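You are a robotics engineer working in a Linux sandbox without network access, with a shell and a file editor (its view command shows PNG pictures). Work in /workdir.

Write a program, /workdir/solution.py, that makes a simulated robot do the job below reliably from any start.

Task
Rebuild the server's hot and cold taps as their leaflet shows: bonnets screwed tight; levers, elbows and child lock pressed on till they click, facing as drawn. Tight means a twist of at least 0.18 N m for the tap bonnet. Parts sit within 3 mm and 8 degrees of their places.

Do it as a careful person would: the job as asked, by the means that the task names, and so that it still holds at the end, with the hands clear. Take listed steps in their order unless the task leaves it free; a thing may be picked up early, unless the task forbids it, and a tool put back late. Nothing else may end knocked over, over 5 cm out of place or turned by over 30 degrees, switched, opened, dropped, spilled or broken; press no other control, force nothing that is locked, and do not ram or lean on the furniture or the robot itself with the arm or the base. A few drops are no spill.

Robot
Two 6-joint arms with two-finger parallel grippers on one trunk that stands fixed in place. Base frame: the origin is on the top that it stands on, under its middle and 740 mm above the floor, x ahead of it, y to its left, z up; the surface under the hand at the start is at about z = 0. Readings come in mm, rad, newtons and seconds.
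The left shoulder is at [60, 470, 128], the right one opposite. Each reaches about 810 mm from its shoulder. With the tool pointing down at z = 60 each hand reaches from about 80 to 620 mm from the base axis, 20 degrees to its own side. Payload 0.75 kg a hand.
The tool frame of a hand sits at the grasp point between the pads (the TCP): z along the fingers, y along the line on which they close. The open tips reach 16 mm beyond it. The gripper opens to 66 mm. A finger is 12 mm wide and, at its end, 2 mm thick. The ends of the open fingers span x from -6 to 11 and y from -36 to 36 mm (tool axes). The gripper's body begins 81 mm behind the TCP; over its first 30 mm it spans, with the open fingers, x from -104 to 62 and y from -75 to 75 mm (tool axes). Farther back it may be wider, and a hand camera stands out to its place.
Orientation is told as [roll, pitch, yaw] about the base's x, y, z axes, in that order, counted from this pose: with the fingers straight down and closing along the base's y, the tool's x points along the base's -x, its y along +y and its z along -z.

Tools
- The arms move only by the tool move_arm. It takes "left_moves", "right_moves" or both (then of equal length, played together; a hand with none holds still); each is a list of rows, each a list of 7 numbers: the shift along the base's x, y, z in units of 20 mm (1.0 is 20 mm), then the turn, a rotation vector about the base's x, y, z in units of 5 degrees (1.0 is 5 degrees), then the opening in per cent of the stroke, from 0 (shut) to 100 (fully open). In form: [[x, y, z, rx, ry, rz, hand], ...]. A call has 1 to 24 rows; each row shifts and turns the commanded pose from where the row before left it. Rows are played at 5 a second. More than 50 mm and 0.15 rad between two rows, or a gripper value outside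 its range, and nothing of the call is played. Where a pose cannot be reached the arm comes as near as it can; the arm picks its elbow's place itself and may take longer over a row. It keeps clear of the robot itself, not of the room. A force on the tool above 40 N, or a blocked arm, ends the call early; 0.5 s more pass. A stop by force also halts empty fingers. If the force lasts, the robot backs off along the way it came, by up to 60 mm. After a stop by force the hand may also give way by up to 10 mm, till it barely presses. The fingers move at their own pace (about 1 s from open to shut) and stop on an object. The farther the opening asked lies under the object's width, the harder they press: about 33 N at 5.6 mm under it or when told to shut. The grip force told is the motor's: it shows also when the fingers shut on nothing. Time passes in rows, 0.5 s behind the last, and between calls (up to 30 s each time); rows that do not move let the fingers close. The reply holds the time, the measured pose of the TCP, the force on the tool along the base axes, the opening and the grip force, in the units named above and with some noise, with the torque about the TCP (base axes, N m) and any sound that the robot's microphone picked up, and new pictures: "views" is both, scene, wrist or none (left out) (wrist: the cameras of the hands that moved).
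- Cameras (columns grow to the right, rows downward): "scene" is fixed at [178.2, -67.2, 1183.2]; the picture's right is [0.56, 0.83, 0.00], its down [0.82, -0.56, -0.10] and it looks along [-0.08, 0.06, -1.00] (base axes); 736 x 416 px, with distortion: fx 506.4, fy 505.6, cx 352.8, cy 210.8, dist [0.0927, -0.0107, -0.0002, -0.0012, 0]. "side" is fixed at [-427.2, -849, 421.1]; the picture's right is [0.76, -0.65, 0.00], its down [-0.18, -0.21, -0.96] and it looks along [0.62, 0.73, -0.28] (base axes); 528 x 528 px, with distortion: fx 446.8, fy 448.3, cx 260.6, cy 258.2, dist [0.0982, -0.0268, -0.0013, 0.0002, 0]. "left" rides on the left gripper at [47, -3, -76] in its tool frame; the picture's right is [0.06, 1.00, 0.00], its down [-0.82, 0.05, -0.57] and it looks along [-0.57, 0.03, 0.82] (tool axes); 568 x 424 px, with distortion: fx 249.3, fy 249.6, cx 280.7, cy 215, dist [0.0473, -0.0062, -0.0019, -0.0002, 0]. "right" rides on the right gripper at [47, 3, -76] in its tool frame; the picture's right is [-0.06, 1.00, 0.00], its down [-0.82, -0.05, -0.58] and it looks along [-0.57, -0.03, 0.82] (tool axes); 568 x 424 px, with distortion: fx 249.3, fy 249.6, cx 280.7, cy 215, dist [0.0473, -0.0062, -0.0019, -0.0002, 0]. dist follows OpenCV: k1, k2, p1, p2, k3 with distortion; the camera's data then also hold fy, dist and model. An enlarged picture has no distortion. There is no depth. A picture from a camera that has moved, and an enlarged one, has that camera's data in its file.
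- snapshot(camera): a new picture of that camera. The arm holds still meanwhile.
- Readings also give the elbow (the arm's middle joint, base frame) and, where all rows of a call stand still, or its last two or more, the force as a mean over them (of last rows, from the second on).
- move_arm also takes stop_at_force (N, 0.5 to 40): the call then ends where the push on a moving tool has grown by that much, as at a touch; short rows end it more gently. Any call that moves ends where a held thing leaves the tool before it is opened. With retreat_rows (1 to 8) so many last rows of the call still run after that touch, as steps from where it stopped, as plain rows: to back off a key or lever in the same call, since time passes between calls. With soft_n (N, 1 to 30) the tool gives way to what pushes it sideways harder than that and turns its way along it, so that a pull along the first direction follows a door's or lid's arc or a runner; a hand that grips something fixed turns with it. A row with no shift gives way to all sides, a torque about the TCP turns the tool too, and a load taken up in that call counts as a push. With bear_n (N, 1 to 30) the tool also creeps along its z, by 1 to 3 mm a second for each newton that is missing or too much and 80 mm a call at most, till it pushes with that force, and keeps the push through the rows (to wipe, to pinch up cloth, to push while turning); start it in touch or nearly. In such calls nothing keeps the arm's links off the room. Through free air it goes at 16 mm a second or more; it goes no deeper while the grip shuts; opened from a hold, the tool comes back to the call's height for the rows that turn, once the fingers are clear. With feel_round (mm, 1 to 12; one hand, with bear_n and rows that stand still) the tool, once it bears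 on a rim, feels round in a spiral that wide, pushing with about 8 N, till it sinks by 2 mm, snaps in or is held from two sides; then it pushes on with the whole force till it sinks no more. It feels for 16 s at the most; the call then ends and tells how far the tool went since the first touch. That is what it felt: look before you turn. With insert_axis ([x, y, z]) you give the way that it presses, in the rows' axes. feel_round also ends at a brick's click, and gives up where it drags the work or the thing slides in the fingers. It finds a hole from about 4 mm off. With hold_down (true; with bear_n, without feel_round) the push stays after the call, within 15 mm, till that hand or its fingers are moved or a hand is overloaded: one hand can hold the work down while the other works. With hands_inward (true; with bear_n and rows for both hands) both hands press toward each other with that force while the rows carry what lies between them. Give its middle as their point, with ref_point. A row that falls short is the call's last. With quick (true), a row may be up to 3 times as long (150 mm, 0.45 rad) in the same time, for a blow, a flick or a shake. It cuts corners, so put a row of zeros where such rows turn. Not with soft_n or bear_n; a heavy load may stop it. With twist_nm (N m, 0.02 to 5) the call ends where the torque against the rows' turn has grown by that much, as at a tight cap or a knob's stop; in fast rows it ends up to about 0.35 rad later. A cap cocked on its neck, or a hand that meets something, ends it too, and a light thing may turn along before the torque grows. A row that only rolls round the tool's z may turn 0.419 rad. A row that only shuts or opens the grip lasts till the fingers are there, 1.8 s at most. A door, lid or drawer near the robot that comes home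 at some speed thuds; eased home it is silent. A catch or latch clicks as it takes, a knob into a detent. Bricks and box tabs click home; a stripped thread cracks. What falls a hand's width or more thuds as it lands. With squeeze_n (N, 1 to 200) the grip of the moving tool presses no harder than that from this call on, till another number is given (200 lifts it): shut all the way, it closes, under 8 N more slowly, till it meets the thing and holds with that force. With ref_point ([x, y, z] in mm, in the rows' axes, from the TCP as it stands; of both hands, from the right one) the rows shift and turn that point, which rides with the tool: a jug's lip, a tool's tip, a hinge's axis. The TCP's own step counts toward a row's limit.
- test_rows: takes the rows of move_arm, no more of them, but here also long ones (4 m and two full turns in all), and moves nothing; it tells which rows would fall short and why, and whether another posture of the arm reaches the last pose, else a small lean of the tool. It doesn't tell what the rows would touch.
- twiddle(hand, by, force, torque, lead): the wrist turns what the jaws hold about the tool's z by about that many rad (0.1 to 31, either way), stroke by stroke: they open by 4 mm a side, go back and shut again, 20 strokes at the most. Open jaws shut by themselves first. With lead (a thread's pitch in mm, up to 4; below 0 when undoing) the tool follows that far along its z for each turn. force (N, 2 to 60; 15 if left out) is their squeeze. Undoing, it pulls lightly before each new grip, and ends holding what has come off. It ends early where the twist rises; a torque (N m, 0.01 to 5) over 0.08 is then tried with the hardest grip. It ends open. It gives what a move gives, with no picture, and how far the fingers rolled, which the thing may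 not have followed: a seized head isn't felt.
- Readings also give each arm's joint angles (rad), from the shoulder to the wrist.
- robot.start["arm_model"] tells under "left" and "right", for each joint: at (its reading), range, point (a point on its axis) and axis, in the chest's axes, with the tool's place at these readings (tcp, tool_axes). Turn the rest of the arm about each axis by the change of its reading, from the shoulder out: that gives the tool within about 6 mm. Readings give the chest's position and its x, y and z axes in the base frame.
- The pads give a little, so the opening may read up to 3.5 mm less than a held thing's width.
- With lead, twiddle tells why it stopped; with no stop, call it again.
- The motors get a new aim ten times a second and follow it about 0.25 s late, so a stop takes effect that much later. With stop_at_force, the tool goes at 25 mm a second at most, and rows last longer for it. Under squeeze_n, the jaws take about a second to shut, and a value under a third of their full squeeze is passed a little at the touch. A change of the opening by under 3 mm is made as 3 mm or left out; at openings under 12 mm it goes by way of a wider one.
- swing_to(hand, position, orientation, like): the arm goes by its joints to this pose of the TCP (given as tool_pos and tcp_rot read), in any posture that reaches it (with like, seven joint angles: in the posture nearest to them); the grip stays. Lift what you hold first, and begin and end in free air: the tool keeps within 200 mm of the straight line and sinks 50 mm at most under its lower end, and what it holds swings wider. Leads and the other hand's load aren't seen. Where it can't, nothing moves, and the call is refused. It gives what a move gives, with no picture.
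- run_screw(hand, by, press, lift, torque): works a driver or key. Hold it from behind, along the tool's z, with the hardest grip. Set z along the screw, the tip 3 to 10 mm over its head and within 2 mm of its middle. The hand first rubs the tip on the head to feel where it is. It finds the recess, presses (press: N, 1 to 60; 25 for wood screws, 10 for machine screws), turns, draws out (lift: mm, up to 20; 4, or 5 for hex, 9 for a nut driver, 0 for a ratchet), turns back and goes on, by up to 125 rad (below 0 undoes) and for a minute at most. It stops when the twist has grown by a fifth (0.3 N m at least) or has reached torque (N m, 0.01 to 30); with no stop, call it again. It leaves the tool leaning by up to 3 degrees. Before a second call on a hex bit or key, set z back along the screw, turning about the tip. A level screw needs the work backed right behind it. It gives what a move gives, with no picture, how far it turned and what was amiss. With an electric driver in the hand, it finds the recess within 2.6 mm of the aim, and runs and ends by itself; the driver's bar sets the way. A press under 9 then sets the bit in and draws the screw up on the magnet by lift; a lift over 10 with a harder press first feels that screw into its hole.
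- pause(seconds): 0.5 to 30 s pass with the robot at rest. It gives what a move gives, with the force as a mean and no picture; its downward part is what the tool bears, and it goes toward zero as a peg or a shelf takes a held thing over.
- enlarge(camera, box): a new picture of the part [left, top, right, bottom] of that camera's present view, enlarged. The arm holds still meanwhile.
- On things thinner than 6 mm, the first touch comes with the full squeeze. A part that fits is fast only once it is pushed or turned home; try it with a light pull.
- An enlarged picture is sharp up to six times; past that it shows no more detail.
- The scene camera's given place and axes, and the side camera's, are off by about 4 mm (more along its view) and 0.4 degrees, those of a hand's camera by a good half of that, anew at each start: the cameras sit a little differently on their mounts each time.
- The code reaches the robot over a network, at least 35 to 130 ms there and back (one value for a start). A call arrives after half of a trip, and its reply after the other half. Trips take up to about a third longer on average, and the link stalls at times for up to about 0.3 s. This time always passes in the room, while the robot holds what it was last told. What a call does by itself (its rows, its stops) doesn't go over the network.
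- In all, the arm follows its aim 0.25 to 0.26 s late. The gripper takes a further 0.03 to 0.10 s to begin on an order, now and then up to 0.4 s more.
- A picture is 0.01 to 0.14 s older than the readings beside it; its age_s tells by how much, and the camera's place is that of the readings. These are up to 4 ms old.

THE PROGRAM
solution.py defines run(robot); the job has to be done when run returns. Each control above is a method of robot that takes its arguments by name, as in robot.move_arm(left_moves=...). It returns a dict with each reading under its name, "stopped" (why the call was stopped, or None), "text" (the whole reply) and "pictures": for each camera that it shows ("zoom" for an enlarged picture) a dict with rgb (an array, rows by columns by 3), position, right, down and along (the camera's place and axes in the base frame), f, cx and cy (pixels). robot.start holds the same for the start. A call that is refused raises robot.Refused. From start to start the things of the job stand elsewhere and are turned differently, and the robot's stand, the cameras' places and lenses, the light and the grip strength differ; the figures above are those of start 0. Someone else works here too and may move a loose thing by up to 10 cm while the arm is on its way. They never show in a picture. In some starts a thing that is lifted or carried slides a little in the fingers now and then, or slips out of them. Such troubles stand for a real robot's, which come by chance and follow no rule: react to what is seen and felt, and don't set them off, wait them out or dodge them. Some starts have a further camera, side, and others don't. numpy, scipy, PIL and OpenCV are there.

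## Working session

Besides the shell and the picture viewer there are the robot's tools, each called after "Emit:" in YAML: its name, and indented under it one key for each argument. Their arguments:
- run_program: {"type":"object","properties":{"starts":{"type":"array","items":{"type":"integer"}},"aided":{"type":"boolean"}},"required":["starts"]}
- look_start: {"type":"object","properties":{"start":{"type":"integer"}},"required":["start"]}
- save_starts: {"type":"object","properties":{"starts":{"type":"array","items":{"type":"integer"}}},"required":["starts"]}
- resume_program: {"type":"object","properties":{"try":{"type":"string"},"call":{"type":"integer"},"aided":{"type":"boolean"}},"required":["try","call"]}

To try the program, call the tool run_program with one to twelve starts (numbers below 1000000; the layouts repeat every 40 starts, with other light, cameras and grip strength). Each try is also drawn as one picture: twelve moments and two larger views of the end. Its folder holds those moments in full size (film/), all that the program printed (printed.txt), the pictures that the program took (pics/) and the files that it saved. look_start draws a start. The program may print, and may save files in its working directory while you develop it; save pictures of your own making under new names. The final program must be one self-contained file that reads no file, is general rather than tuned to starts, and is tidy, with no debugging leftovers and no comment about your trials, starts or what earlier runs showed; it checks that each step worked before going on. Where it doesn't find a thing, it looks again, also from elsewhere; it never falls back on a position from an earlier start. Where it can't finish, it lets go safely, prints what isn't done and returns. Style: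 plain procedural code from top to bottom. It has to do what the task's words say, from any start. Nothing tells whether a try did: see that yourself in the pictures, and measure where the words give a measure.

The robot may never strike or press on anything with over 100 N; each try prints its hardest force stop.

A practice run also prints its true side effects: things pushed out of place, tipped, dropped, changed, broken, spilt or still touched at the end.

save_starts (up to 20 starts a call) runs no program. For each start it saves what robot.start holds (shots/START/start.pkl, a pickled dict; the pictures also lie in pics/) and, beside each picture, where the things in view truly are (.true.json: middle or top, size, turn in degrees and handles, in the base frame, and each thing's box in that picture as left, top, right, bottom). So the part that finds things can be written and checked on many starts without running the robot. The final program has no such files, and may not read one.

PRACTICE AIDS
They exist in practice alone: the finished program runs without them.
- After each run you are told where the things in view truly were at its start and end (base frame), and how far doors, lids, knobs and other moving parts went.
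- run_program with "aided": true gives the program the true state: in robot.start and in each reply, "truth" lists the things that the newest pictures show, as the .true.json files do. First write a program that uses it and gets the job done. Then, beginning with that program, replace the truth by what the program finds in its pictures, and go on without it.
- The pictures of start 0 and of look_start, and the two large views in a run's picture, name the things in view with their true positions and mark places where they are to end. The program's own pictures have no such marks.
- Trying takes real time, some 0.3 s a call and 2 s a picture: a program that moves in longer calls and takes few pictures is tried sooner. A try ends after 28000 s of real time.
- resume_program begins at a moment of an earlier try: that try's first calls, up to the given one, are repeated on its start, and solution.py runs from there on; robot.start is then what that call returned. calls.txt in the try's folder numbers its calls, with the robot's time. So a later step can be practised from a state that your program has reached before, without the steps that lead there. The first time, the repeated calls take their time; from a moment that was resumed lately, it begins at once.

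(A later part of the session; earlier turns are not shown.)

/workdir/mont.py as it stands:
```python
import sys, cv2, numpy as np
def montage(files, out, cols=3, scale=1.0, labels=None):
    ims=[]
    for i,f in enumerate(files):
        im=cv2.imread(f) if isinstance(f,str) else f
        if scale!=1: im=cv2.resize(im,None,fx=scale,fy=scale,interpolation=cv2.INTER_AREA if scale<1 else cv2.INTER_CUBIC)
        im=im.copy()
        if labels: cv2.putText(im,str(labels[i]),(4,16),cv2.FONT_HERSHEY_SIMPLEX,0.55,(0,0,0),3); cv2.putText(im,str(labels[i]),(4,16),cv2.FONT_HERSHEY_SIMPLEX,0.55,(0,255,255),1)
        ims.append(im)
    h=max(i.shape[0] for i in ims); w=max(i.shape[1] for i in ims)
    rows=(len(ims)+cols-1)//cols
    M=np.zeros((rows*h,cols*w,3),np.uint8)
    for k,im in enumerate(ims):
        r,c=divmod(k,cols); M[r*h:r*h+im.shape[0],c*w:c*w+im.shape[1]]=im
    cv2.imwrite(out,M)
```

```bash
cd /workdir && cat src/j_handling.py
```

```text
# ---------------------------------------------------------------------------------- handling

def miss(arm, goal):
    """How far the pinch lies from where it should: across, and up or down."""
    error = apply(arm.pose, PINCH) - apply(goal, PINCH)
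    return norm(error[:2]), abs(error[2])


def settle(job, arm, goal, across=0.7, along=1.2):
    """Corrects the tool's place a few times. Tells whether it ends at least fairly near."""
    for _ in range(5):
        if np.less(miss(arm, goal), (across, along)).all() or not glide(job, arm, goal, 6.0):
            break
    return np.less(miss(arm, goal), (across + 1.5, along + 2)).all()


def withdraw(job, arm, height=35):
    glide(job, arm, lifted(arm.pose, height), 8)
    if not arm.order_known:
        renew_order(job, arm)


def let_go(job, arm, opening, height=35):
    """Takes the strain off the arm, opens the fingers and lifts the hand."""
    set_grip(job, arm, arm.opening)
    set_grip(job, arm, opening)
    job.in_hand = None
    withdraw(job, arm, height)


def look_at_part(job, arm, part, reach, in_front=()):
    """Fits a loose part anew in a close picture. Tells whether it is still there."""
    shape, middle = SHAPES[part.kind], place_of(part)
    view = hand_view(job, arm, round_about(middle, footprint(part.kind) / 2 + 15 + reach))
    screens = solid(placed(UNIT, job.unit)) + fitted_pieces(job) + list(in_front)
    screens += block_pieces(job) if part.kind != "ring" else []
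    pose = part.pose
    if part.kind == "spring" and pose[2, 2] < 0.5:
        pose, reach = on_glitter(view, pose, reach), 1.5
    found = locate(view, shape, [pose], reach, 0.6, part.spread, screens)
    if found.quality < 0.7:
        poses = [lifted(pose, height) for height in (-7, -3.5, 3.5, 7)]
        spread = np.maximum(part.spread, (0, 0, 2.5, 1, 1, 0))
        other = locate(view, shape, poses, reach, 0.6, spread, screens, keep=4)
        found = other if other.quality > found.quality + 0.12 else found
    if found.quality < (0.3 if colour_share(view, part.kind, found.pose, screens) > 0.2 else 0.55):
        return False
    part.pose = found.pose
    return True


def held_shapes(arm, plan):
    """Rubber is flattened between the fingers, to their opening and what the pads give."""
    shares = {min((arm.width + give) / plan.way.width, 1) for give in (0.5, 1.4, 2.3)}
    return [placed(SHAPES[plan.part.kind], inv(plan.held) @ np.diag([1, share, 1, 1]) @ plan.held)
            for share in (shares if KINDS[plan.part.kind].soft else [1])]


def look_in_hand(job, plan, more=()):
    """Fits the held part anew: it may have slid between the pads, or swung about them.
    Returns the picture, which also shows some more points, or None if the part is gone."""
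    arm, part = plan.arm, plan.part
    about = arm.pose @ frame(PINCH)
    points = apply(arm.pose @ plan.held, inner_points(SHAPES[part.kind]))
    view = hand_view(job, arm, np.vstack([points, round_about(about[:3, 3], 28), *more]))
    scale, widths = scale_at(view, about[:3, 3]), (5, 4, 2.5, 1.5, 1, 1)
    spin, spins = (1.5, [0]) if KINDS[part.kind].round else (4, [-10, 0, 10])
    narrow, wide = (1, 0.3, 1.5, 1.5, 3, spin), (2, 0.6, 2.5, 2, 5, spin + 0.5)
    found, shape = max(((fit(view, shape, arm.pose @ plan.held, about, narrow, None, widths, 0.6),
                         shape) for shape in held_shapes(arm, plan)), key=lambda x: x[0].quality)
    if found.quality < 0.72 * plan.quality:
        trials, merit = [], max(found.quality + 0.08, 0.42)
        for angle, depth, turn in product(range(-32, 33, 8), (-5, 0, 5), spins):
            pose = about @ frame((0, 0, depth), (0, angle, turn)) @ frame(-PINCH) @ plan.held
            score, shift = best_shift(view, shape, pose, 4 * scale, max(1, round(scale / 2)), 1.0)
            trials.append((score, swung(view, pose, about[:3, 3], shift)))
        for _, pose in sorted(trials, key=lambda trial: -trial[0])[:3]:
            other = fit(view, shape, pose, about, wide, None, widths, 0.6)
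            moved = six_of(inv(plan.held) @ inv(arm.pose) @ other.pose)
            worth = other.quality - 0.2 * norm(moved[3:]) - 0.012 * norm(moved[:3])
            if worth > merit:
                found, merit = other, worth
    if found.quality < 0.35 or arm.width < 0.4 * plan.way.width:
        return None
    plan.held, plan.quality = inv(arm.pose) @ found.pose, (plan.quality + found.quality) / 2
    return view


def close_on(job, plan):
    """Shuts the fingers on the part, which centres it between them."""
    arm, part = plan.arm, plan.part
    shut(job, arm, KINDS[part.kind].squeeze)
    plan.held, plan.quality = inv(arm.pose) @ part.pose, 0.75
    plan.held[1, 3] -= apply(plan.held @ plan.way.grip, PINCH)[1]
    job.in_hand = plan


def pick(job, plan):
    """Takes up a part. Tells whether it is in the hand."""
    arm, part, way = plan.arm, plan.part, plan.way
    take_turn(job, arm)
    hover = hover_height(part, way.grip)
    top = heights_of(SHAPES[part.kind], part.pose)[1] - apply(part.pose @ way.grip, PINCH)[2]
    plan.start = part.pose @ way.grip
    above = joints_for(arm, lifted(plan.start, hover))
    done = travel(job, arm, above, way.width + ROOM_FOR_FINGERS)
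    for height, reach in ((top + 8, 12), (1.5, 4)):
        if done and not look_at_part(job, arm, part, reach):
            job.failed_grips.append((plan.start, 2))
            part.near = False
            withdraw(job, arm, 15)
            return False
        plan.start = part.pose @ way.grip
        done = done and glide(job, arm, lifted(plan.start, height), 6)
    if not (done and settle(job, arm, plan.start)):
        job.failed_grips.append((plan.start, 4 if done else 20))
        part.near = False
        withdraw(job, arm, hover)
        return False
    close_on(job, plan)
    forget(job, [part])
    for height, step in ((12, 3), (hover, 8)):
        glide(job, arm, lifted(plan.start, height), step)
    if look_in_hand(job, plan):
        return True
    job.failed_grips.append((plan.start, 4))
    put_back(job, plan)
    return False


def put_back(job, plan):
    """Lets go of whatever is in the hand where the part was taken up, and counts it as lost."""
    arm, part = plan.arm, plan.part
    if holds_something(job, arm):
        above = lifted(plan.start, hover_height(part, plan.way.grip))
        there = norm(miss(arm, above)) < 10
        if there or travel(job, arm, joints_for(arm, above), load=load_of(plan)):
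            glide(job, arm, lifted(plan.start, 3), 5, free=False)
    let_go(job, arm, plan.way.width + ROOM_FOR_FINGERS)
    job.dropped.add(part.kind)
    job.things.append(thing(part.kind, part.pose))


def load_of(plan):
    return covering_balls(placed(SHAPES[plan.part.kind], plan.held), 3)


def carry(job, plan):
    """Brings the held part over its target. Returns the pose that it is to get, or None."""
    arm, target = plan.arm, plan.target
    for _ in range(4):
        held = plan.held
        costs = goal_costs(job, arm, plan.part, inv(held), arm.width, target, 10)
        if costs.min() == np.inf:
            break
        goal = target.poses[costs.argmin()]
        above = target.above[costs.argmin()] @ inv(held) @ KINDS[plan.part.kind].cant
        arrived = travel(job, arm, joints_for(arm, above), load=load_of(plan))
        plan.view = look_in_hand(job, plan, [round_about(goal[:3, 3], 70)])
        if plan.view is None:
            break
        if arrived and norm(six_of(inv(held) @ plan.held)[3:]) < 0.12:
            return goal
    return None


def unit_shift(job, view, point, screens=()):
    """The small motion by which a picture shows the unit off its place, near some point."""
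    found = fit(view, UNIT, job.unit, frame(point), (3, 3, 1.5, 0.4, 0.4, 0.4),
                screens=fitted_pieces(job) + list(screens))
    return found.pose @ inv(job.unit) if found.quality > 0.35 else np.eye(4)


def stir_down(job, arm, start, goal, radius, rows=20):
    """Lowers the tool in small circles, so that the held part's edge doesn't stick on a rim."""
    share = np.arange(1, rows + 1) / rows
    angle, size = np.arange(rows) * 2 * np.pi / 5, radius * np.minimum(1, 2 * (1 - share))
    places = start[:3, 3] + np.outer(share, goal[:3, 3] - start[:3, 3])
    places[:, :2] += size[:, None] * np.c_[np.cos(angle), np.sin(angle)]
    path = joints_for(arm, pose_of(np.tile(goal[:3, :3], (rows, 1, 1)), places))
    return follow(job, arm, path, free=False)


def feel_way_in(job, arm):
    """Lets the hand feel round till the held part sinks onto its post."""
    play(job, arm, [arm.order] * 3, bear_n=6, feel_round=4, insert_axis=[0, 0, -1])
    renew_order(job, arm)


def lower(job, plan, goal, attempt):
    """Lowers the held part onto its tap, aiming by what the hand's camera shows.
    Returns how far the tool stays over its goal, or None if the part is gone."""
    arm, spec, point = plan.arm, KINDS[plan.part.kind], goal[:3, 3]

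    def aim(height):
        screens = placed(SHAPES[plan.part.kind], arm.pose @ plan.held)
        lead = spec.lead * unit(np.cross(arm.pose[:3, 1], [0, 0, -1]))
        lead += spec.short * unit((arm.shoulder - point) * [1, 1, 0])
        seen = unit_shift(job, plan.view, point, screens) @ goal
        return frame(lead + [0, 0, height - spec.let_go]) @ seen @ inv(plan.held) @ spec.cant

    for height in sorted({spec.clear + 4, spec.mouth + 4}, reverse=True):
        glide(job, arm, aim(height), 6)
        if spec.by_feel:
            shut(job, arm, 25)
        plan.view = look_in_hand(job, plan, [round_about(point, 40)])
        if plan.view is None:
            return None
    start = aim(spec.mouth + 1.5)
    glide(job, arm, start, 3)
    settle(job, arm, start, 0.5, 1.5)
    end = lifted(start, spec.let_go - spec.mouth - 1.5)
    if spec.by_feel and attempt and angle_between(goal[:3, 0], job.unit[:3, 0]) < 3:
        feel_way_in(job, arm)
    elif spec.stir:
        stir_down(job, arm, start, end, spec.stir + 0.35 * attempt)
    else:
        glide(job, arm, end, 1)
        settle(job, arm, end, 0.45, 0.9)
    return apply(arm.pose, PINCH)[2] - apply(end, PINCH)[2]


def insert(job, plan):
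    """Puts the held part on its tap, lifting it for another try where it sticks on an edge.
    Tells whether it was let go there."""
    arm, spec = plan.arm, KINDS[plan.part.kind]
    for attempt in range(3):
        goal = carry(job, plan)
        if goal is None:
            break
        clicks = job.clicks
        gap = lower(job, plan, goal, attempt)
        if gap is not None and (gap < 3.2 or (attempt == 2 and not (spec.top and gap > 6))):
            plan.part.pose, plan.part.clicked = arm.pose @ plan.held, job.clicks > clicks
            let_go(job, arm, max(arm.width, plan.way.width) + spec.opens)
            return True
        withdraw(job, arm, spec.clear + 8 - spec.let_go)
    return False


def put_down(job, plan):
    """Puts the held part down on the top. Tells whether it got there."""
    goal = carry(job, plan)
    if goal is None:
        return False
    arm, part, pose = plan.arm, plan.part, goal @ inv(plan.held)
    glide(job, arm, lifted(pose, 6), 6)
    settle(job, arm, lifted(pose, 6), 2, 1.5)
    glide(job, arm, lifted(pose, -0.5), 1.5, free=False)
    let_go(job, arm, plan.way.width + ROOM_FOR_FINGERS + 4, 45)
    job.dropped.add(part.kind)
    job.things.append(thing(part.kind, goal))
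    return True


def way_out(job, plan, spring):
    """The level shift that takes a hooked spring to where there is the most room round it."""
    arm, shifts = plan.arm, np.vstack([far * level_ways(10) for far in (25, 40, 55)])
    ends, load = place_of(spring) + shifts, covering_balls(placed(SHAPES["stem"], plan.held), 1.5)
    rooms = [clearance(job, arm, joints_for(arm, straight(arm.pose, frame(shift) @ arm.pose, 5)),
                       arm.width, [spring], load).min() for shift in shifts]
    free = np.min([distance_to(piece, ends + [0, 0, height])
                   for piece, _ in obstacles(job, [spring]) for height in (40, 70)], 0)
    plate = placed(UNIT, job.unit)[1]
    beyond = (np.abs(apply(inv(plate.at), ends)) - plate.half)[:, :2].max(1)
    merits = (np.minimum(free, 40) + 10 * np.minimum(rooms, 0) - norm(shifts, axis=1) / 10
              - np.select([beyond < -10, beyond < 14], [0, 40], 20))
    return shifts[merits.argmax()]


def hook_out(job, plan):
    """Puts the held stem's end into a spring and draws that into the open."""
    arm, spring, goal = plan.arm, plan.target.hooked, carry(job, plan)
    if goal is None:
        return False
    in_spring = inv(frame(spring.pose[:3, 3])) @ goal

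    def aim(back):
        return frame(spring.pose[:3, 3]) @ in_spring @ frame((0, 0, back)) @ inv(plan.held)

    found = True
    for back, reach in ((35, 8), (16, 3)):
        glide(job, arm, aim(back), 6)
        found = found and look_in_hand(job, plan) and look_at_part(
            job, arm, spring, reach, placed(SHAPES["stem"], arm.pose @ plan.held))
    if found and settle(job, arm, aim(13), 0.5, 1.5) and glide(job, arm, aim(0), 2):
        shift = way_out(job, plan, spring)
        spring.pose = frame(shift + 2 * unit(shift)) @ spring.pose
        glide(job, arm, aim(0), 2.5)
        spring.pose = frame(-2 * unit(shift)) @ spring.pose
        glide(job, arm, aim(0), 1)
    for back, step in ((16, 2), (75, 8)):
        glide(job, arm, aim(back), step)
    spring.near = False
    return True


def move_part(job, plan):
    """Carries out a plan. Tells whether the part was let go at its target."""
    if not pick(job, plan):
        return False
    if plan.target.hooked and hook_out(job, plan):
        plan.target = tap_target(job, "stem", wanted(job, "stem")[0])
    if not plan.target.hooked and (insert if plan.target.side else put_down)(job, plan):
        return True
    put_back(job, plan)
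    return False
```

```bash
cd /workdir && cat src/b_models.py
```

```text
# -------------------------------------------------------------------------------- the things
# The tap unit's frame lies on the top between the taps, with x toward the manifold and y toward
# the hot tap. A part's frame lies in the middle of its underside, turned as when it is fitted.

HOT, COLD = 1, -1
TAP_Y, POST_X, RIM_Z, MANIFOLD_Z = 48.0, 62.0, 82.0, 63.9
PEDESTAL = np.array([48.0, 0, 18])
COIL_PITCH = 2.9


def tap_unit():
    """Manifold and plate; then for each tap its body, post, pipe, label and screws."""
    shape = [box((19.9, 84.85, 29.95), frame((59.9, 0, 33.95)), 5.5),
             box((64.3, 114.3, 2), frame((28.3, 0, 2)), 0.5)]
    for side in (HOT, COLD):
        y = side * TAP_Y
        label = [(45.7, 3.8), (58, 3.8), (58, 34.2), (45.7, 34.2), (45.7, 3.8)]
        shape += [
            turned([(21.5, 5.84), (34.5, 7.6)], [(21.5, 5.84)], (), frame((0, y, 0))),
            turned([(34.5, 7.6), (44, 15.17), (62.1, 15.17)], [(44, 15.17)],
                   [(49.9, -1), (50, 10.27)], frame((0, y, 0))),
            turned([(62.15, 19.12), (65.05, 19.12)], [(62.15, 19.12), (65.05, 19.12)],
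                   [(0, 10.27)], frame((0, y, 0))),
            turned([(65.05, 13.82), (81.2, 13.82), (RIM_Z, 13)], [(80.6, 10.27)],
                   [(80.6, 10.27), (RIM_Z, 11.5)], frame((0, y, 0))),
            turned([(MANIFOLD_Z, 5.08), (74.3, 5.08)], [(MANIFOLD_Z, 5.08)], (),
                   frame((POST_X, y, 0))),
            turned([(13, 7.6), (40, 7.6)], [(40, 7.6)], (), frame((0, y, 50.75), (0, 90, 0))),
            drawn([(a, side * b, MANIFOLD_Z) for a, b in label])]
        shape += [turned([(4, 4.44), (5, 4.44)], [(5, 4.44)], (), frame((x, side * 104.25, 0)))
                  for x in (-26.35, 82.7)]
    return shape


def lever_shape(with_peg):
    shape = [turned([(0, 11), (18.8, 11)], [(0, 11), (18.8, 11)]),
             box((12, 8.95, 5.25), frame((-21, 0, 5.2)), 1.4),
             box((11.8, 12.9, 5.35), frame((-40.05, 0, 5.15)), 3.6)]
    return shape + [turned([(18.8, 3), (24.8, 3), (25.8, 2)], [(25.8, 2)])] * with_peg


def elbow_shape():
    outlet = frame((0, 0, 20.5), (0, 90, 0))
    return [turned([(0.35, 8.95), (25, 8.95), (28, 5.9)], [(0.35, 8.95), (14, 8.95), (28, 5.9)],
                   [(14, 6), (14.1, -1)]),
            turned([(7, 6.2), (28.5, 6.2)], [(28.5, 6.2)], (), outlet),
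            turned([(19.85, 8.9), (22, 8.9)], [(19.85, 8.9), (22, 8.9)], (), outlet)]


UNIT = tap_unit()
UNIT_MIDDLE = frame((30, 0, 50))

SHAPES = {
    "cup": [turned([(0, 8.4), (1.55, 9.93), (19.5, 9.93), (20, 9.5)],
                   [(1.55, 9.93), (6.15, 9.93), (19.5, 9.93), (20, 4.8), (18.45, 3.26)],
                   [(5.9, -1), (6, 3.26), (18.45, 3.26), (20, 4.8)])],
    "stem": [turned([(0, 3), (14.1, 3)], [(0, 3)]),
             turned([(14.1, 7), (16.7, 7)], [(14.1, 7), (16.7, 7)]),
             turned([(16.7, 3), (50.8, 3), (52, 1.8)], [(52, 1.8)])],
    "spring": [turned([(0.7, 6.5), (15, 6.5)], [(0.7, 6.5), (15.3, 6.2), (15.3, 5.05)],
                      [(0, 5.05)])],
    "ring": [turned([(0.5, 18.4), (4.6, 18.4)],
                    [(0.5, 18.4), (4.6, 18.4), (4.5, 14.05), (0.5, 14.05)], [(0, 14.05)])],
    "bonnet": [turned([(0.4, 18.7), (19.5, 18.7), (19.6, 18.5), (22.4, 18.5)],
                      [(0.4, 18.7), (22.3, 18.5), (22.4, 4.05), (1.2, 14.4)],
                      [(0, 15.6), (19, 14.4), (19.1, 4.05)])],
    "elbow": elbow_shape(),
    "red lever": lever_shape(True),
    "blue lever": lever_shape(False),
    "block": [box((75, 28, 4), frame((0, 0, 4))),
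              turned([(8, 16), (18, 16)], [(8, 16), (18, 16)], (), frame((48, 0, 0))),
              turned([(8, 3.5), (16, 3.5)], [(16, 3.5)]),
              turned([(8, 8.5), (18, 8.5)], [(8, 8.5), (18, 8.5), (18, 3.5)], (),
                     frame((-48, 0, 0)))],
    "leaflet": [box((1, 210, 152), frame((76, 0, 132), (0, 30, 0)))],
    "lock": [turned([(0.1, 9), (11.6, 9), (13.6, 7)], [(0.1, 9), (11.6, 9), (13.6, 7), (0, 4.3)],
                    [(8.5, 3.3), (8.6, -1)])],
}

# The edge of a finger near its tip as the hand's camera sees it; y counts from the pad.
FINGER_EDGE = np.array([(13.35, 13.05, -9.35), (8.42, 1.65, 15.97), (8.72, 0, 15.06),
                        (-1.09, -0.1, 14.85), (-10.05, 2.43, -9.35)])
# Cuts through a finger: z, least and greatest x, inner and outer y.
FINGER_CUTS = np.array([(15.5, -1.1, 8.6, 0, 2), (-9.35, -10.05, 13.35, 2.4, 13.05),
                        (-35, -22.5, 22, 4.8, 23), (-50, -30, 30, 6, 28), (-78, -22, 22, 8, 28)])


def finger_points(points, width):
    return [(points + [0, width / 2, 0]) * [1, side, 1] for side in (1, -1)]


def hand_balls(width):
    """Balls (x, y, z, radius, margin) in the tool frame that cover the hand."""
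    balls = []
    for z in (14.6, 12, 8.5, 4, -2, -9, -18, -30, -45, -64):
        low, high, inner, outer = (np.interp(-z, -FINGER_CUTS[:, 0], c) for c in FINGER_CUTS.T[1:])
        r = (outer - inner) / 2
        for x in np.linspace(low + r, high - r, 3):
            balls += [(x, side * (width / 2 + inner + r), z, r, (15 - z) / 25) for side in (1, -1)]
    balls += [(x, y, -90, 14, 4) for x in (-12, 12) for y in np.linspace(-64, 64, 8)]
    balls += [(x, y, z, 16, 5) for x, z in ((-92, -110), (-71, -123)) for y in (-8, 8)]
    balls += [(51, 0, -82, 12, 4), (33, 0, -84, 8, 4), (-45, 0, -122, 16, 5), (-8, 0, -115, 28, 5),
              (0, 0, -150, 32, 6), (0, 0, -195, 42, 8)]
    return np.array(balls)


PINCH, TIP = np.array([3.7, 0, 14.0]), np.array([3.7, 0, 16.0])
UPRIGHT, LYING, INVERTED = (0, 0, 0), (0, 90, 0), (180, 0, 0)
ANY_HUE = (-180, 540)


def hold(point, width, turns=range(0, 360, 15), axis=(0, 0, 1), cost=0.0, aside=0.0):
    """Frames in a part, with y along the line on which the fingers close, and its width there."""
    frames = [frame(point, np.multiply(axis, turn)) @ frame((0, aside, 0)) for turn in turns]
    return Record(frames=frames, width=width, cost=cost)


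def kind(sides, colour, rests, holds, seat, mouth, let_go, squeeze, **more):
    """colour: one or more ranges of its lightness, chroma and hue.
    rests: the ways it can rest on a top, as turns about its x, y and z; the usual ones lead.
    seat, mouth, let_go: its underside's height when home, at the first touch and when released.
    clear: the height from which it has to come straight down.
    stir, lead: the circling and the offset toward the camera with which it is put in.
    short: how far toward the shoulder it is aimed; on an edge, the arm gives way outward.
    lean: the most that the tool may lean while it is put in.
    cant: how the tool is tipped for that, so that a finger inside it keeps off the stem.
    by_feel: whether it is held firmly, and felt onto its post where it sticks.
    opens: how much the fingers open to let it go.
    top: the height on it where it is pressed home, and the fingers' opening for that.
    """
    usual = dict(usual=1, x=0.0, round=True, soft=False, clear=mouth, stir=0.6, lead=0.0, short=0.0,
                 lean=29, cant=np.eye(4), by_feel=False, opens=8, top=None, grey=ANY_HUE in colour)
    return Record(sides=sides, colour=np.reshape(colour, (-1, 3, 2)), rests=rests, holds=holds,
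                  seat=seat, mouth=mouth, let_go=let_go, squeeze=squeeze, **{**usual, **more})


def lever_kind(side, colour, tilt):
    return kind([side], colour, [UPRIGHT, (180, -tilt, 0), (90, 0, -2.5), (-90, 0, 2.5)],
                [hold((0, 0, 9), 22, (0, 180, -15, 15, 165, 195)),
                 hold((-18, 0, 5.2), 10.5, (90, -90), (1, 0, 0), 0.5)],
                95, 108.2, 99, 15, round=False, top=(18.8, 13))


# In the leaflet's order.
KINDS = {
    "cup": kind([HOT, COLD], [(15, 101), (12, 150), (160, 215), (1, 25), (4, 150), (135, 225)],
                [UPRIGHT, LYING, INVERTED],
                [hold((0, 0, 15), 19.8)], 50, RIM_Z, 73, 5, soft=True, stir=1.2, lead=0.7),
    "stem": kind([HOT, COLD], [(0, 72), (0, 19), ANY_HUE], [UPRIGHT, (0, 96.7, 0)],
                 [hold((0, 0, 32), 6), hold((0, 0, 45), 6, cost=0.5)], 56, 70, 60, 10, clear=RIM_Z,
                 lean=59),
    "spring": kind([HOT, COLD], [(0, 101), (0, 24), ANY_HUE], [UPRIGHT, LYING],
                   [hold((0, 0, 9.5), 12.6)], 72.7, 108, 90, 8, usual=2, lean=59),
    "ring": kind([HOT, COLD], [(0, 55), (0, 15), ANY_HUE], [UPRIGHT],
                 [hold((0, 0, 2.8), 5.3, aside=15.75)], 66, 84, 82.3, 10, clear=108, opens=3,
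                 stir=0, cant=swing(PINCH - [0, 15.75, 0], (6, 0, 0))),
    "bonnet": kind([HOT, COLD], [(48, 101), (0, 27), ANY_HUE], [UPRIGHT, LYING, INVERTED],
                   [hold((0, 0, 12), 37)], 71, 88, 78, 12, clear=108),
    "elbow": kind([HOT, COLD], [(15, 90), (46, 150), (39, 68)],
                  [(90, 0, -5.3), (-90, 0, 5.3), UPRIGHT, (0, 37, 0), (180, 3, 0)],
                  [hold((0, 0, 15), 18, (0, 180)), hold((9.9, 0, 20.35), 37.8, (90, 270), cost=2),
                   hold((0, 0, 14), 28, (90, -90), (1, 0, 0), 2)],
                  64, 76, 67, 6, usual=2, x=POST_X, round=False, soft=True, short=1.0,
                  by_feel=True, top=(28, 0)),
    "red lever": lever_kind(HOT, [(15, 95), (22, 150), (5, 43)], 18),
    "blue lever": lever_kind(COLD, [(10, 101), (11, 150), (240, 305)], 12.5),
    "lock": kind([HOT], [(45, 101), (14, 150), (88, 120), (30, 101), (48, 150), (70, 120)],
                 [UPRIGHT, LYING, INVERTED], [hold((0, 0, 6.5), 18)], 114, 121, 116, 12,
                 top=(13.6, 0)),
}
```

```bash
cd /workdir && cat t87.py; sed -n 1,80p harness.py; ls runs/061_start1075 runs/061_start1075/pics | head -30
```

```text
"""dev: replay; for every scan, how a true part would be seen"""
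import sys,pickle,harness as H,devrun,numpy as np,cv2
from mont import montage
run=sys.argv[1]; name=sys.argv[2]; P0=np.array(eval(sys.argv[3]),float); d='/workdir/runs/'+run; M=devrun.load_main(d+'/main_used.py')
rb=H.Replay(d,open('/dev/null','w')); H.STATE['n']=0
sc=M.scan; ims=[]; ks=[]; store=[]
def scan(job,view):
    pose=M.frame(P0); u=M.pixels(view,P0+[0,0,20])
    if (u>0).all() and (u<view.size).all():
        r=job.robot; job.robot=None; store.append(pickle.dumps((job,H.STATE['n'],view))); job.robot=r
        pickle.dump(store,open('tmp/scans.pkl','wb'))
        v=M.with_own_mask(view); M.mask_known(job,v)
        part=M.thing(name,pose); pk=M.likely_pixels(job,v,name)
        hid=M.hidden_by(M.placed(M.UNIT,job.unit),M.apply(pose,M.inner_points(M.SHAPES[name])),v.pose[:3,3]).mean()
        print(H.STATE['n'],'share %.2f hidden %.2f'%(M.share_in_sight(v,part),hid),'scale %.1f'%M.scale_at(v,P0),'peak',round(min([np.linalg.norm(p-u) for p in pk]+[999])/M.scale_at(v,P0)),'q %.2f'%M.locate(v,M.SHAPES[name],[pose],6,0.8,(4,4,.7,1,1,7)).quality,flush=True)
        im=H.draw(M,v,M.SHAPES[name],pose,(),step=3); s=int(50*M.scale_at(v,P0)); im=cv2.copyMakeBorder(im,s,s,s,s,0); x,y=u.astype(int)
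        ims.append(cv2.resize(im[y:y+2*s,x:x+2*s],(300,300))); ks.append(H.STATE['n']); montage(ims,'tmp/a.png',4,1,ks)
    return sc(job,view)
M.scan=scan
try: M.run(rb)
except BaseException as e: print(repr(e))
"""dev only: logging proxy + monkeypatches"""
import sys,os,pickle,time,traceback,json
os.environ.setdefault('OMP_NUM_THREADS','1'); os.environ.setdefault('OPENBLAS_NUM_THREADS','1')
import numpy as np, cv2
cv2.setNumThreads(1)
np.set_printoptions(precision=2,suppress=True,linewidth=220)
OUT=None; STATE=dict(n=0,k=0,t=0,truth=None,dir='.')
def P(*a):
    print('%6.1f #%d'%(STATE['t'],STATE['n']),*a,file=OUT,flush=True)
def extra(r): return [l for l in r['text'].split('\n') if l and not l.startswith(('stops so far','left_','right_','chest','time','left joints','right joints'))]
def strip(r):
    e=dict(r); e['pictures']={c:{k:v for k,v in p.items() if k!='rgb'} for c,p in r.get('pictures',{}).items()}; return e
class Proxy:
    def __init__(s,robot):
        global OUT
        s._r=robot; s.start=robot.start; s.Refused=robot.Refused; OUT=open('out.txt','w'); s._f=open('calls.pkl','wb')
        STATE['truth']=robot.start.get('truth'); pickle.dump(('start',{},robot.start),s._f)
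    def __getattr__(s,name):
        def call(**kw):
            STATE['n']+=1
            try: r=getattr(s._r,name)(**kw)
            except s.Refused as e:
                P('REFUSED',name,e); pickle.dump((name,kw,str(e)),s._f); s._f.flush(); STATE['n']-=0; raise
            e=strip(r)
            for c,p in r.get('pictures',{}).items(): e['pictures'][c]['png']=cv2.imencode('.png',p['rgb'],[cv2.IMWRITE_PNG_COMPRESSION,1])[1].tobytes()
            pickle.dump((name,kw,e),s._f); s._f.flush()
            STATE['t']=r.get('time',STATE['t'])
            if r.get('truth'): STATE['truth']=r['truth']
            if name not in('enlarge','snapshot'):
                x=extra(r)
                if x or r.get('stopped'): P('  <%s>'%name,{k:v for k,v in kw.items() if 'moves' not in k and k not in('like','position','orientation')},' | '.join(x).replace('; the commanded pose is now the measured one',' [cmd=meas]').replace('(the readings are from after the stop)',''))
            return r
        return call
def read_calls(d):
    f=open(d+'/calls.pkl','rb')
    while True:
        try: yield pickle.load(f)
        except EOFError: return
def unpng(r):
    for p in r.get('pictures',{}).values():
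        if 'png' in p: p['rgb']=cv2.imdecode(np.frombuffer(p['png'],np.uint8),1)
    return r
class Diverged(BaseException): pass
class Replay:
    class Refused(Exception): pass
    def __init__(s,d,out=sys.stdout):
        global OUT
        OUT=out; s._it=read_calls(d); s.start=next(s._it)[2]; STATE['truth']=s.start.get('truth')
    def __getattr__(s,name):
        def call(**kw):
            STATE['n']+=1
            try: n,k,r=next(s._it)
            except StopIteration: raise Diverged('end')
            if n!=name: raise Diverged(f"call {STATE['n']}: {name} vs logged {n}")
            if isinstance(r,str): raise s.Refused(r)
            STATE['t']=r.get('time',STATE['t'])
            if r.get('truth'): STATE['truth']=r['truth']
            return unpng(r)
        return call
def draw(M,view,shape,pose,screens=(),col=(0,255,0),im=None,step=1.5):
    if im is None:
        im=np.ascontiguousarray(view.rgb[:,:,::-1]); m=cv2.morphologyEx(view.mask,cv2.MORPH_GRADIENT,np.ones((2,2),np.uint8)); im[m>0]=(255,120,0)
    pts,_=M.outline(view,shape,pose,step,screens)
    for x,y in M.pixels(view,M.apply(pose,pts)): cv2.circle(im,(int(x*8),int(y*8)),6,col,-1,cv2.LINE_AA,3)
    return im
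def instrument(M,save=True):
    fit=M.fit; os.makedirs(STATE['dir']+'/fits',exist_ok=True)
    def fit2(view,shape,pose,about,spread,*a,**k):
        f=fit(view,shape,pose,about,spread,*a,**k)
        name=next((n for n,s in M.SHAPES.items() if len(s)==len(shape) and s[0].half is shape[0].__dict__.get('half')),'unit' if shape is M.UNIT else 'other')
        if STATE.get('quiet'): return f
        d=M.six_of(np.linalg.inv(about)@f.pose@np.linalg.inv(pose)@about); STATE['k']+=1
        P('  fit%d'%STATE['k'],name,'q%.2f'%f.quality,'n',f.count,'d',d[:3].round(1),np.degrees(d[3:]).round(1),'at',f.pose[:3,3].round(1))
        if save: cv2.imwrite(STATE['dir']+'/fits/%03d.jpg'%STATE['k'],draw(M,view,shape,f.pose,k.get('screens',())),[cv2.IMWRITE_JPEG_QUALITY,88])
        return f
    M.fit=fit2
def truth(name,near=None):
    t=[t for t in STATE['truth'] or [] if name in t['name']]
    if near is not None: t.sort(key=lambda t:np.linalg.norm(np.array(t['centre'])-near))
    return t
runs/061_start1075:
__pycache__
calls.pkl
calls.txt
film
film.png
fits
held.pkl
main_used.py
out.txt
pics
printed.txt
solution.py

runs/061_start1075/pics:
000_left.json
000_left.png
000_right.json
000_right.png
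000_scene.json
000_scene.png
000_side.json
000_side.png
007_scene.json
007_scene.png
011_left.json
011_left.png
014_left.json
014_left.png
018_zoom.json
```

View /workdir/runs/061_start1075/film.png

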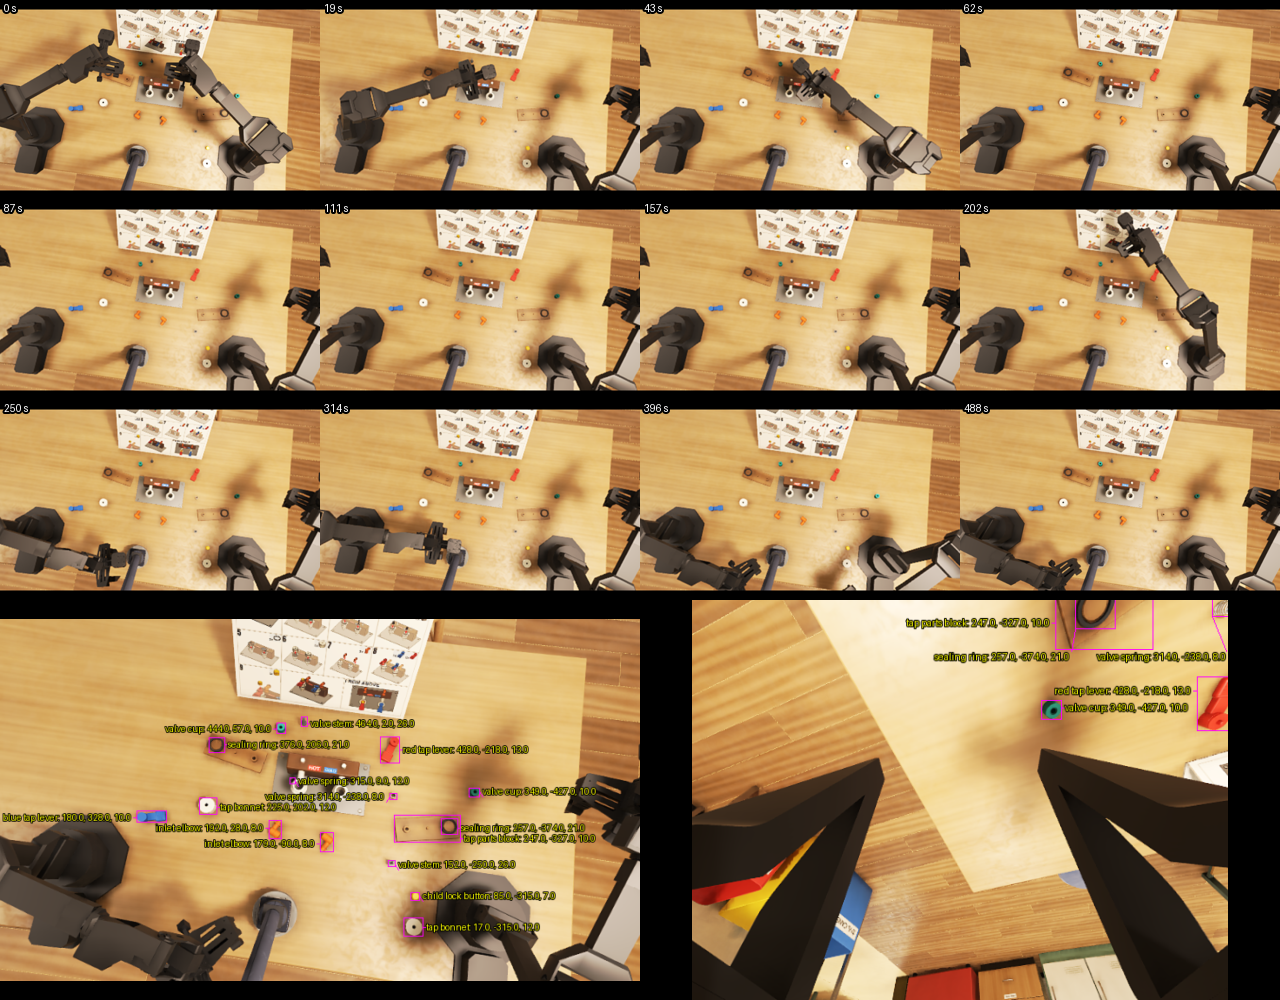

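```bash
cd /workdir && sed -i 's/^def scan(job,view):/def scan(job,view,*a):/; s/return sc(job,view)/return sc(job,view,*a)/' t87.py && sed -i "s#'tmp/a.png'#sys.argv[4]#; s#'tmp/scans.pkl'#sys.argv[4][:-4]+'.pkl'#" t87.py && (./py t87.py 061_start1075 spring "(320,10,4)" tmp/s1075.png > tmp/o1.txt 2>&1 &) ; ./py t87.py 061_start1079 stem "(383,38,4)" tmp/s1079.png > tmp/o2.txt 2>&1; cat tmp/o1.txt; echo; cat tmp/o2.txt
```

```text
41 share 0.46 hidden 0.46 scale 1.6 peak 92 q 0.86
57 share 0.00 hidden 0.94 scale 2.3 peak 26 q 0.00
62 share 1.00 hidden 0.00 scale 2.9 peak 1 q 0.66
70 share 0.00 hidden 0.92 scale 2.5 peak 27 q 0.00
94 share 1.00 hidden 0.00 scale 2.4 peak 3 q 0.72
160 share 1.00 hidden 0.00 scale 3.1 peak 7 q 0.72
Diverged('end')

41 share 0.11 hidden 0.69 scale 1.5 peak 134 q 0.92
62 share 0.04 hidden 0.88 scale 2.5 peak 20 q 0.80
65 share 1.00 hidden 0.00 scale 2.3 peak 14 q 0.41
68 share 0.00 hidden 0.90 scale 2.2 peak 98 q 0.00
74 share 1.00 hidden 0.00 scale 2.2 peak 21 q 0.20
212 share 0.11 hidden 0.69 scale 1.5 peak 135 q 0.92
234 share 0.05 hidden 0.86 scale 2.4 peak 20 q 0.77
237 share 1.00 hidden 0.00 scale 2.3 peak 13 q 0.35
240 share 0.00 hidden 0.90 scale 2.2 peak 97 q 0.00
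246 share 1.00 hidden 0.00 scale 2.2 peak 15 q 0.22
276 share 0.11 hidden 0.69 scale 1.5 peak 131 q 0.92
328 share 0.11 hidden 0.69 scale 1.5 peak 116 q 0.91
363 share 1.00 hidden 0.00 scale 2.9 peak 8 q 0.42
408 share 1.00 hidden 0.00 scale 2.3 peak 14 q 0.39
Diverged('end')
```

```bash
cd /workdir && ./py - <<'E'
import cv2,numpy as np
a=cv2.imread('tmp/s1075.png'); b=cv2.imread('tmp/s1079.png'); print(a.shape,b.shape)
cv2.imwrite('tmp/a.png',np.vstack([a,b[:600]]))
E
cat src/c_vision.py
```

```text
(600, 1200, 3) (1200, 1200, 3)

# ---------------------------------------------------------------------------------- pictures

def camera_pose(picture):
    u, _, v = np.linalg.svd(np.array([picture["right"], picture["down"], picture["along"]]).T)
    return pose_of(u @ v, picture["position"])


def shrunk(picture, f):
    """A picture with no longer a focal length than f: its edges are crisper, its grain is less."""
    share = min(f / picture["f"], 1.0)
    rgb = cv2.resize(picture["rgb"], None, fx=share, fy=share, interpolation=cv2.INTER_AREA)
    centre = {key: (picture[key] + 0.5) * share - 0.5 for key in ("cx", "cy")}
    return {**picture, **centre, "rgb": rgb, "f": picture["f"] * share}


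def make_view(picture, pose=None):
    """An undistorted picture in Lab colours, with its camera and a mask of what to ignore."""
    rgb, f = picture["rgb"], picture["f"]
    centre = np.array([picture["cx"], picture["cy"]])
    mask = np.zeros(rgb.shape[:2], np.uint8)
    if "dist" in picture:
        given = np.array([[f, 0, centre[0]], [0, picture.get("fy", f), centre[1]], [0, 0, 1]])
        square = np.array([[f, 0, centre[0]], [0, f, centre[1]], [0, 0, 1]])
        x, y = cv2.initUndistortRectifyMap(given, np.array(picture["dist"], float), None, square,
                                           rgb.shape[1::-1], cv2.CV_32FC1)
        rgb = cv2.remap(rgb, x, y, cv2.INTER_LINEAR, None, cv2.BORDER_REPLICATE)
        mask = cv2.remap(mask, x, y, cv2.INTER_NEAREST, None, cv2.BORDER_CONSTANT, 1)
    smooth = cv2.GaussianBlur(rgb.astype(np.float32) / 255, (0, 0), 0.8)
    return Record(rgb=rgb, lab=cv2.cvtColor(smooth, cv2.COLOR_RGB2Lab), f=f, centre=centre,
                  pose=camera_pose(picture) if pose is None else pose, size=rgb.shape[1::-1],
                  mask=mask, responses={})


def pixels(view, points):
    p = apply(inv(view.pose), points)
    return p[..., :2] / np.maximum(p[..., 2:], 1.0) * view.f + view.centre


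def on_plane(view, pixel, height):
    """Where the ray through a pixel meets a level plane."""
    ray = view.pose[:3, :3] @ np.r_[(np.asarray(pixel) - view.centre) / view.f, 1]
    return view.pose[:3, 3] + ray * (height - view.pose[2, 3]) / min(ray[2], -1e-3)


def in_sight(view, points):
    u = pixels(view, points)
    seen = (u > 3).all(1) & (u < np.array(view.size) - 4).all(1)
    seen[seen] = view.mask[u[seen, 1].astype(int), u[seen, 0].astype(int)] == 0
    return seen


def mask_out(view, points, margin):
    """Ignores the convex hull of some points, widened by a margin in pixels."""
    hull = cv2.convexHull(np.clip(pixels(view, points), -9000, 9000).astype(np.int32))
    cv2.fillConvexPoly(view.mask, hull, 1)
    cv2.polylines(view.mask, [hull], True, 1, 2 * int(np.ceil(margin)) + 1)


def outline(view, shape, pose, step, screens=()):
    """The visible edge points of a shape and their directions, in the shape's frame."""
    eye = apply(inv(pose), view.pose[:3, 3])
    points, directions = (np.vstack(x) for x in zip(*(edges_of(p, eye, step) for p in shape)))
    seen = in_sight(view, apply(pose, points))
    seen[seen] = ~hidden_by(shape + placed(screens, inv(pose)), points[seen], eye)
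    return points[seen], directions[seen]


def pixel_normals(view, pose, points, directions):
    u = pixels(view, apply(pose, points))
    t = unit(pixels(view, apply(pose, points + 0.05 * directions)) - u)
    return u, np.c_[-t[:, 1], t[:, 0]]


def nearest_edges(view, u, normals, width):
    """For each pixel the offset along its normal to the likeliest edge, and a weight."""
    pitch = max(0.5, width / 5)
    offsets = np.arange(-16, 17) * pitch
    image = view.lab if pitch < 1.3 else cv2.GaussianBlur(view.lab, (0, 0), 0.6 * pitch)
    profile = 0
    for aside in (-1.5, 0, 1.5):
        start = u + aside * np.c_[normals[:, 1], -normals[:, 0]]
        at = (start[:, None] + offsets[:, None] * normals[:, None]).astype(np.float32)
        profile += cv2.remap(image, at, None, cv2.INTER_LINEAR, None, cv2.BORDER_REPLICATE) / 3
    slope = norm(profile[:, 2:] - profile[:, :-2], axis=2) / (2 * min(pitch, 1.3))
    before, here, after, offsets = slope[:, :-2], slope[:, 1:-1], slope[:, 2:], offsets[2:-2]
    score = (here >= before) * (here >= after) * np.minimum(here, 12)
    score = score * np.exp(-0.5 * (offsets / (1.5 * width)) ** 2)
    best = np.arange(len(u)), score.argmax(1)
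    a, b, c = before[best], here[best], after[best]
    fine = np.clip(0.5 * (a - c) / np.minimum(a - 2 * b + c, -1e-6), -0.5, 0.5)
    return offsets[best[1]] + pitch * fine, (score[best] > 0) * b ** 2 / (b ** 2 + 1.5 ** 2)


def fit(view, shape, pose, about, spread, start=None, widths=(6, 4, 2.5, 1.5, 1, 1), step=1.0,
        screens=()):
    """Moves a shape from its expected pose till its outline lies on the picture's edges.

    The spread (3 x mm, 3 x degrees) tells how well that pose is known, along and round the axes
    of the frame `about`. The quality is the share of the outline that found an edge.
    """
    local = inv(about) @ pose
    shape = placed(shape, local)
    now = about if start is None else start @ inv(local)
    prior = np.diag(np.r_[spread[:3], np.radians(spread[3:])] ** -2.0)
    for i, width in enumerate(widths):
        if i % 2 == 0 or i == len(widths) - 1:
            points, directions = outline(view, shape, now, step, screens)
        if len(points) < 8:
            return Record(pose=pose, quality=0.0, count=0, covariance=inv(prior))
        u, normals = pixel_normals(view, now, points, directions)
        offset, weight = nearest_edges(view, u, normals, width)
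        seen_from = inv(view.pose) @ now
        p = apply(seen_from, points)
        pull = np.c_[normals, -np.sum(normals * p[:, :2], 1) / p[:, 2]] * view.f / p[:, 2:]
        pull = pull @ seen_from[:3, :3]
        jacobian = np.c_[pull, np.cross(points, pull)]
        so_far, x = six_of(inv(about) @ now), np.zeros(6)
        for scale in (width, width, width / 2, width / 2, width / 2):
            w = weight / (1 + ((offset - jacobian @ x) / scale) ** 2) ** 2 / (2 * width ** 2)
            information = jacobian.T @ (jacobian * w[:, None]) + prior
            x = np.linalg.solve(information, jacobian.T @ (w * offset) - prior @ so_far)
        now = now @ motion(x)
    quality = float(np.mean(weight * np.exp(-0.5 * (offset - jacobian @ x) ** 2)))
    return Record(pose=now @ local, quality=quality, count=len(points),
                  covariance=inv(information))


def edge_responses(view, shrink):
    """How much each pixel of the shrunk picture looks like an edge, for eight directions."""
    if shrink not in view.responses:
        image = cv2.resize(view.lab, None, fx=1 / shrink, fy=1 / shrink,
                           interpolation=cv2.INTER_AREA)
        gx, gy = cv2.Sobel(image, -1, 1, 0) / 8, cv2.Sobel(image, -1, 0, 1) / 8
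        xx, xy, yy = (gx * gx).sum(2), (gx * gy).sum(2), (gy * gy).sum(2)
        layers = []
        for a in np.arange(8) * np.pi / 8:
            c, s = float(np.cos(a)), float(np.sin(a))
            energy = np.maximum(c * c * xx + 2 * c * s * xy + s * s * yy, 0)
            r = (energy / (xx + yy + 1e-6)) ** 4 * energy / (energy + 9)
            layers.append(cv2.GaussianBlur(r, (0, 0), 0.9) - 0.7 * cv2.GaussianBlur(r, (0, 0), 5))
        view.responses[shrink] = np.array(layers)
    return view.responses[shrink]


def best_shift(view, shape, pose, reach, shrink, step, screens=()):
    """Slides an outline over the picture by up to `reach` pixels: best score and its shift."""
    points, directions = outline(view, shape, pose, step, screens)
    if len(points) < 8:
        return 0.0, np.zeros(2)
    u, normals = pixel_normals(view, pose, points, directions)
    n = int(reach / shrink) + 1
    padded = np.pad(edge_responses(view, shrink), ((0, 0), (n, n + 1), (n, n + 1)))
    layer = np.round(np.arctan2(normals[:, 1], normals[:, 0]) / np.pi * 8).astype(int) % 8
    corner = np.round((u + 0.5) / shrink - 0.5).astype(int)
    score = sum(padded[k, y:y + 2 * n + 1, x:x + 2 * n + 1] for k, (x, y) in zip(layer, corner))
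    y, x = np.unravel_index(score.argmax(), score.shape)
    return float(score.max()) / (len(points) + 10), shrink * np.array([x - n, y - n], float)


def swung(view, pose, point, shift):
    """A pose turned about the camera so that a point of it moves by some pixels."""
    eye = view.pose[:3, 3]
    ray = view.pose[:3, :3] @ np.r_[(pixels(view, point) + shift - view.centre) / view.f, 1]
    turn = np.degrees(np.cross(unit(point - eye), unit(ray)))
    return swing(eye, turn) @ pose


def slid(view, pose, point, shift):
    """A pose shifted level so that a point of it moves by some pixels."""
    return frame(on_plane(view, pixels(view, point) + shift, point[2]) - point) @ pose


def scale_at(view, point):
    """Pixels to the mm."""
    return view.f / max(apply(inv(view.pose), point)[2], 30.0)


def locate(view, shape, poses, reach, grain, spread, screens=(), keep=2):
    """The best fit of a shape within some reach of any of some poses, sought at some grain."""
    centre, trials = middle_of(shape), []
    for pose in poses:
        middle = apply(pose, centre)
        scale = scale_at(view, middle)
        shrink = int(np.clip(round(grain * scale), 1, 6))
        score, shift = best_shift(view, shape, pose, reach * scale, shrink, 1.5 * grain, screens)
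        trials.append((score, slid(view, pose, middle, shift), shrink))
    trials.sort(key=lambda trial: -trial[0])
    fits = [fit(view, shape, pose, frame(apply(pose, centre)), spread, None,
                np.maximum(shrink * np.array([2, 1.5, 1, 0.6, 0, 0]), 1), grain, screens)
            for _, pose, shrink in trials[:keep]]
    return max(fits, key=lambda found: found.quality)
```

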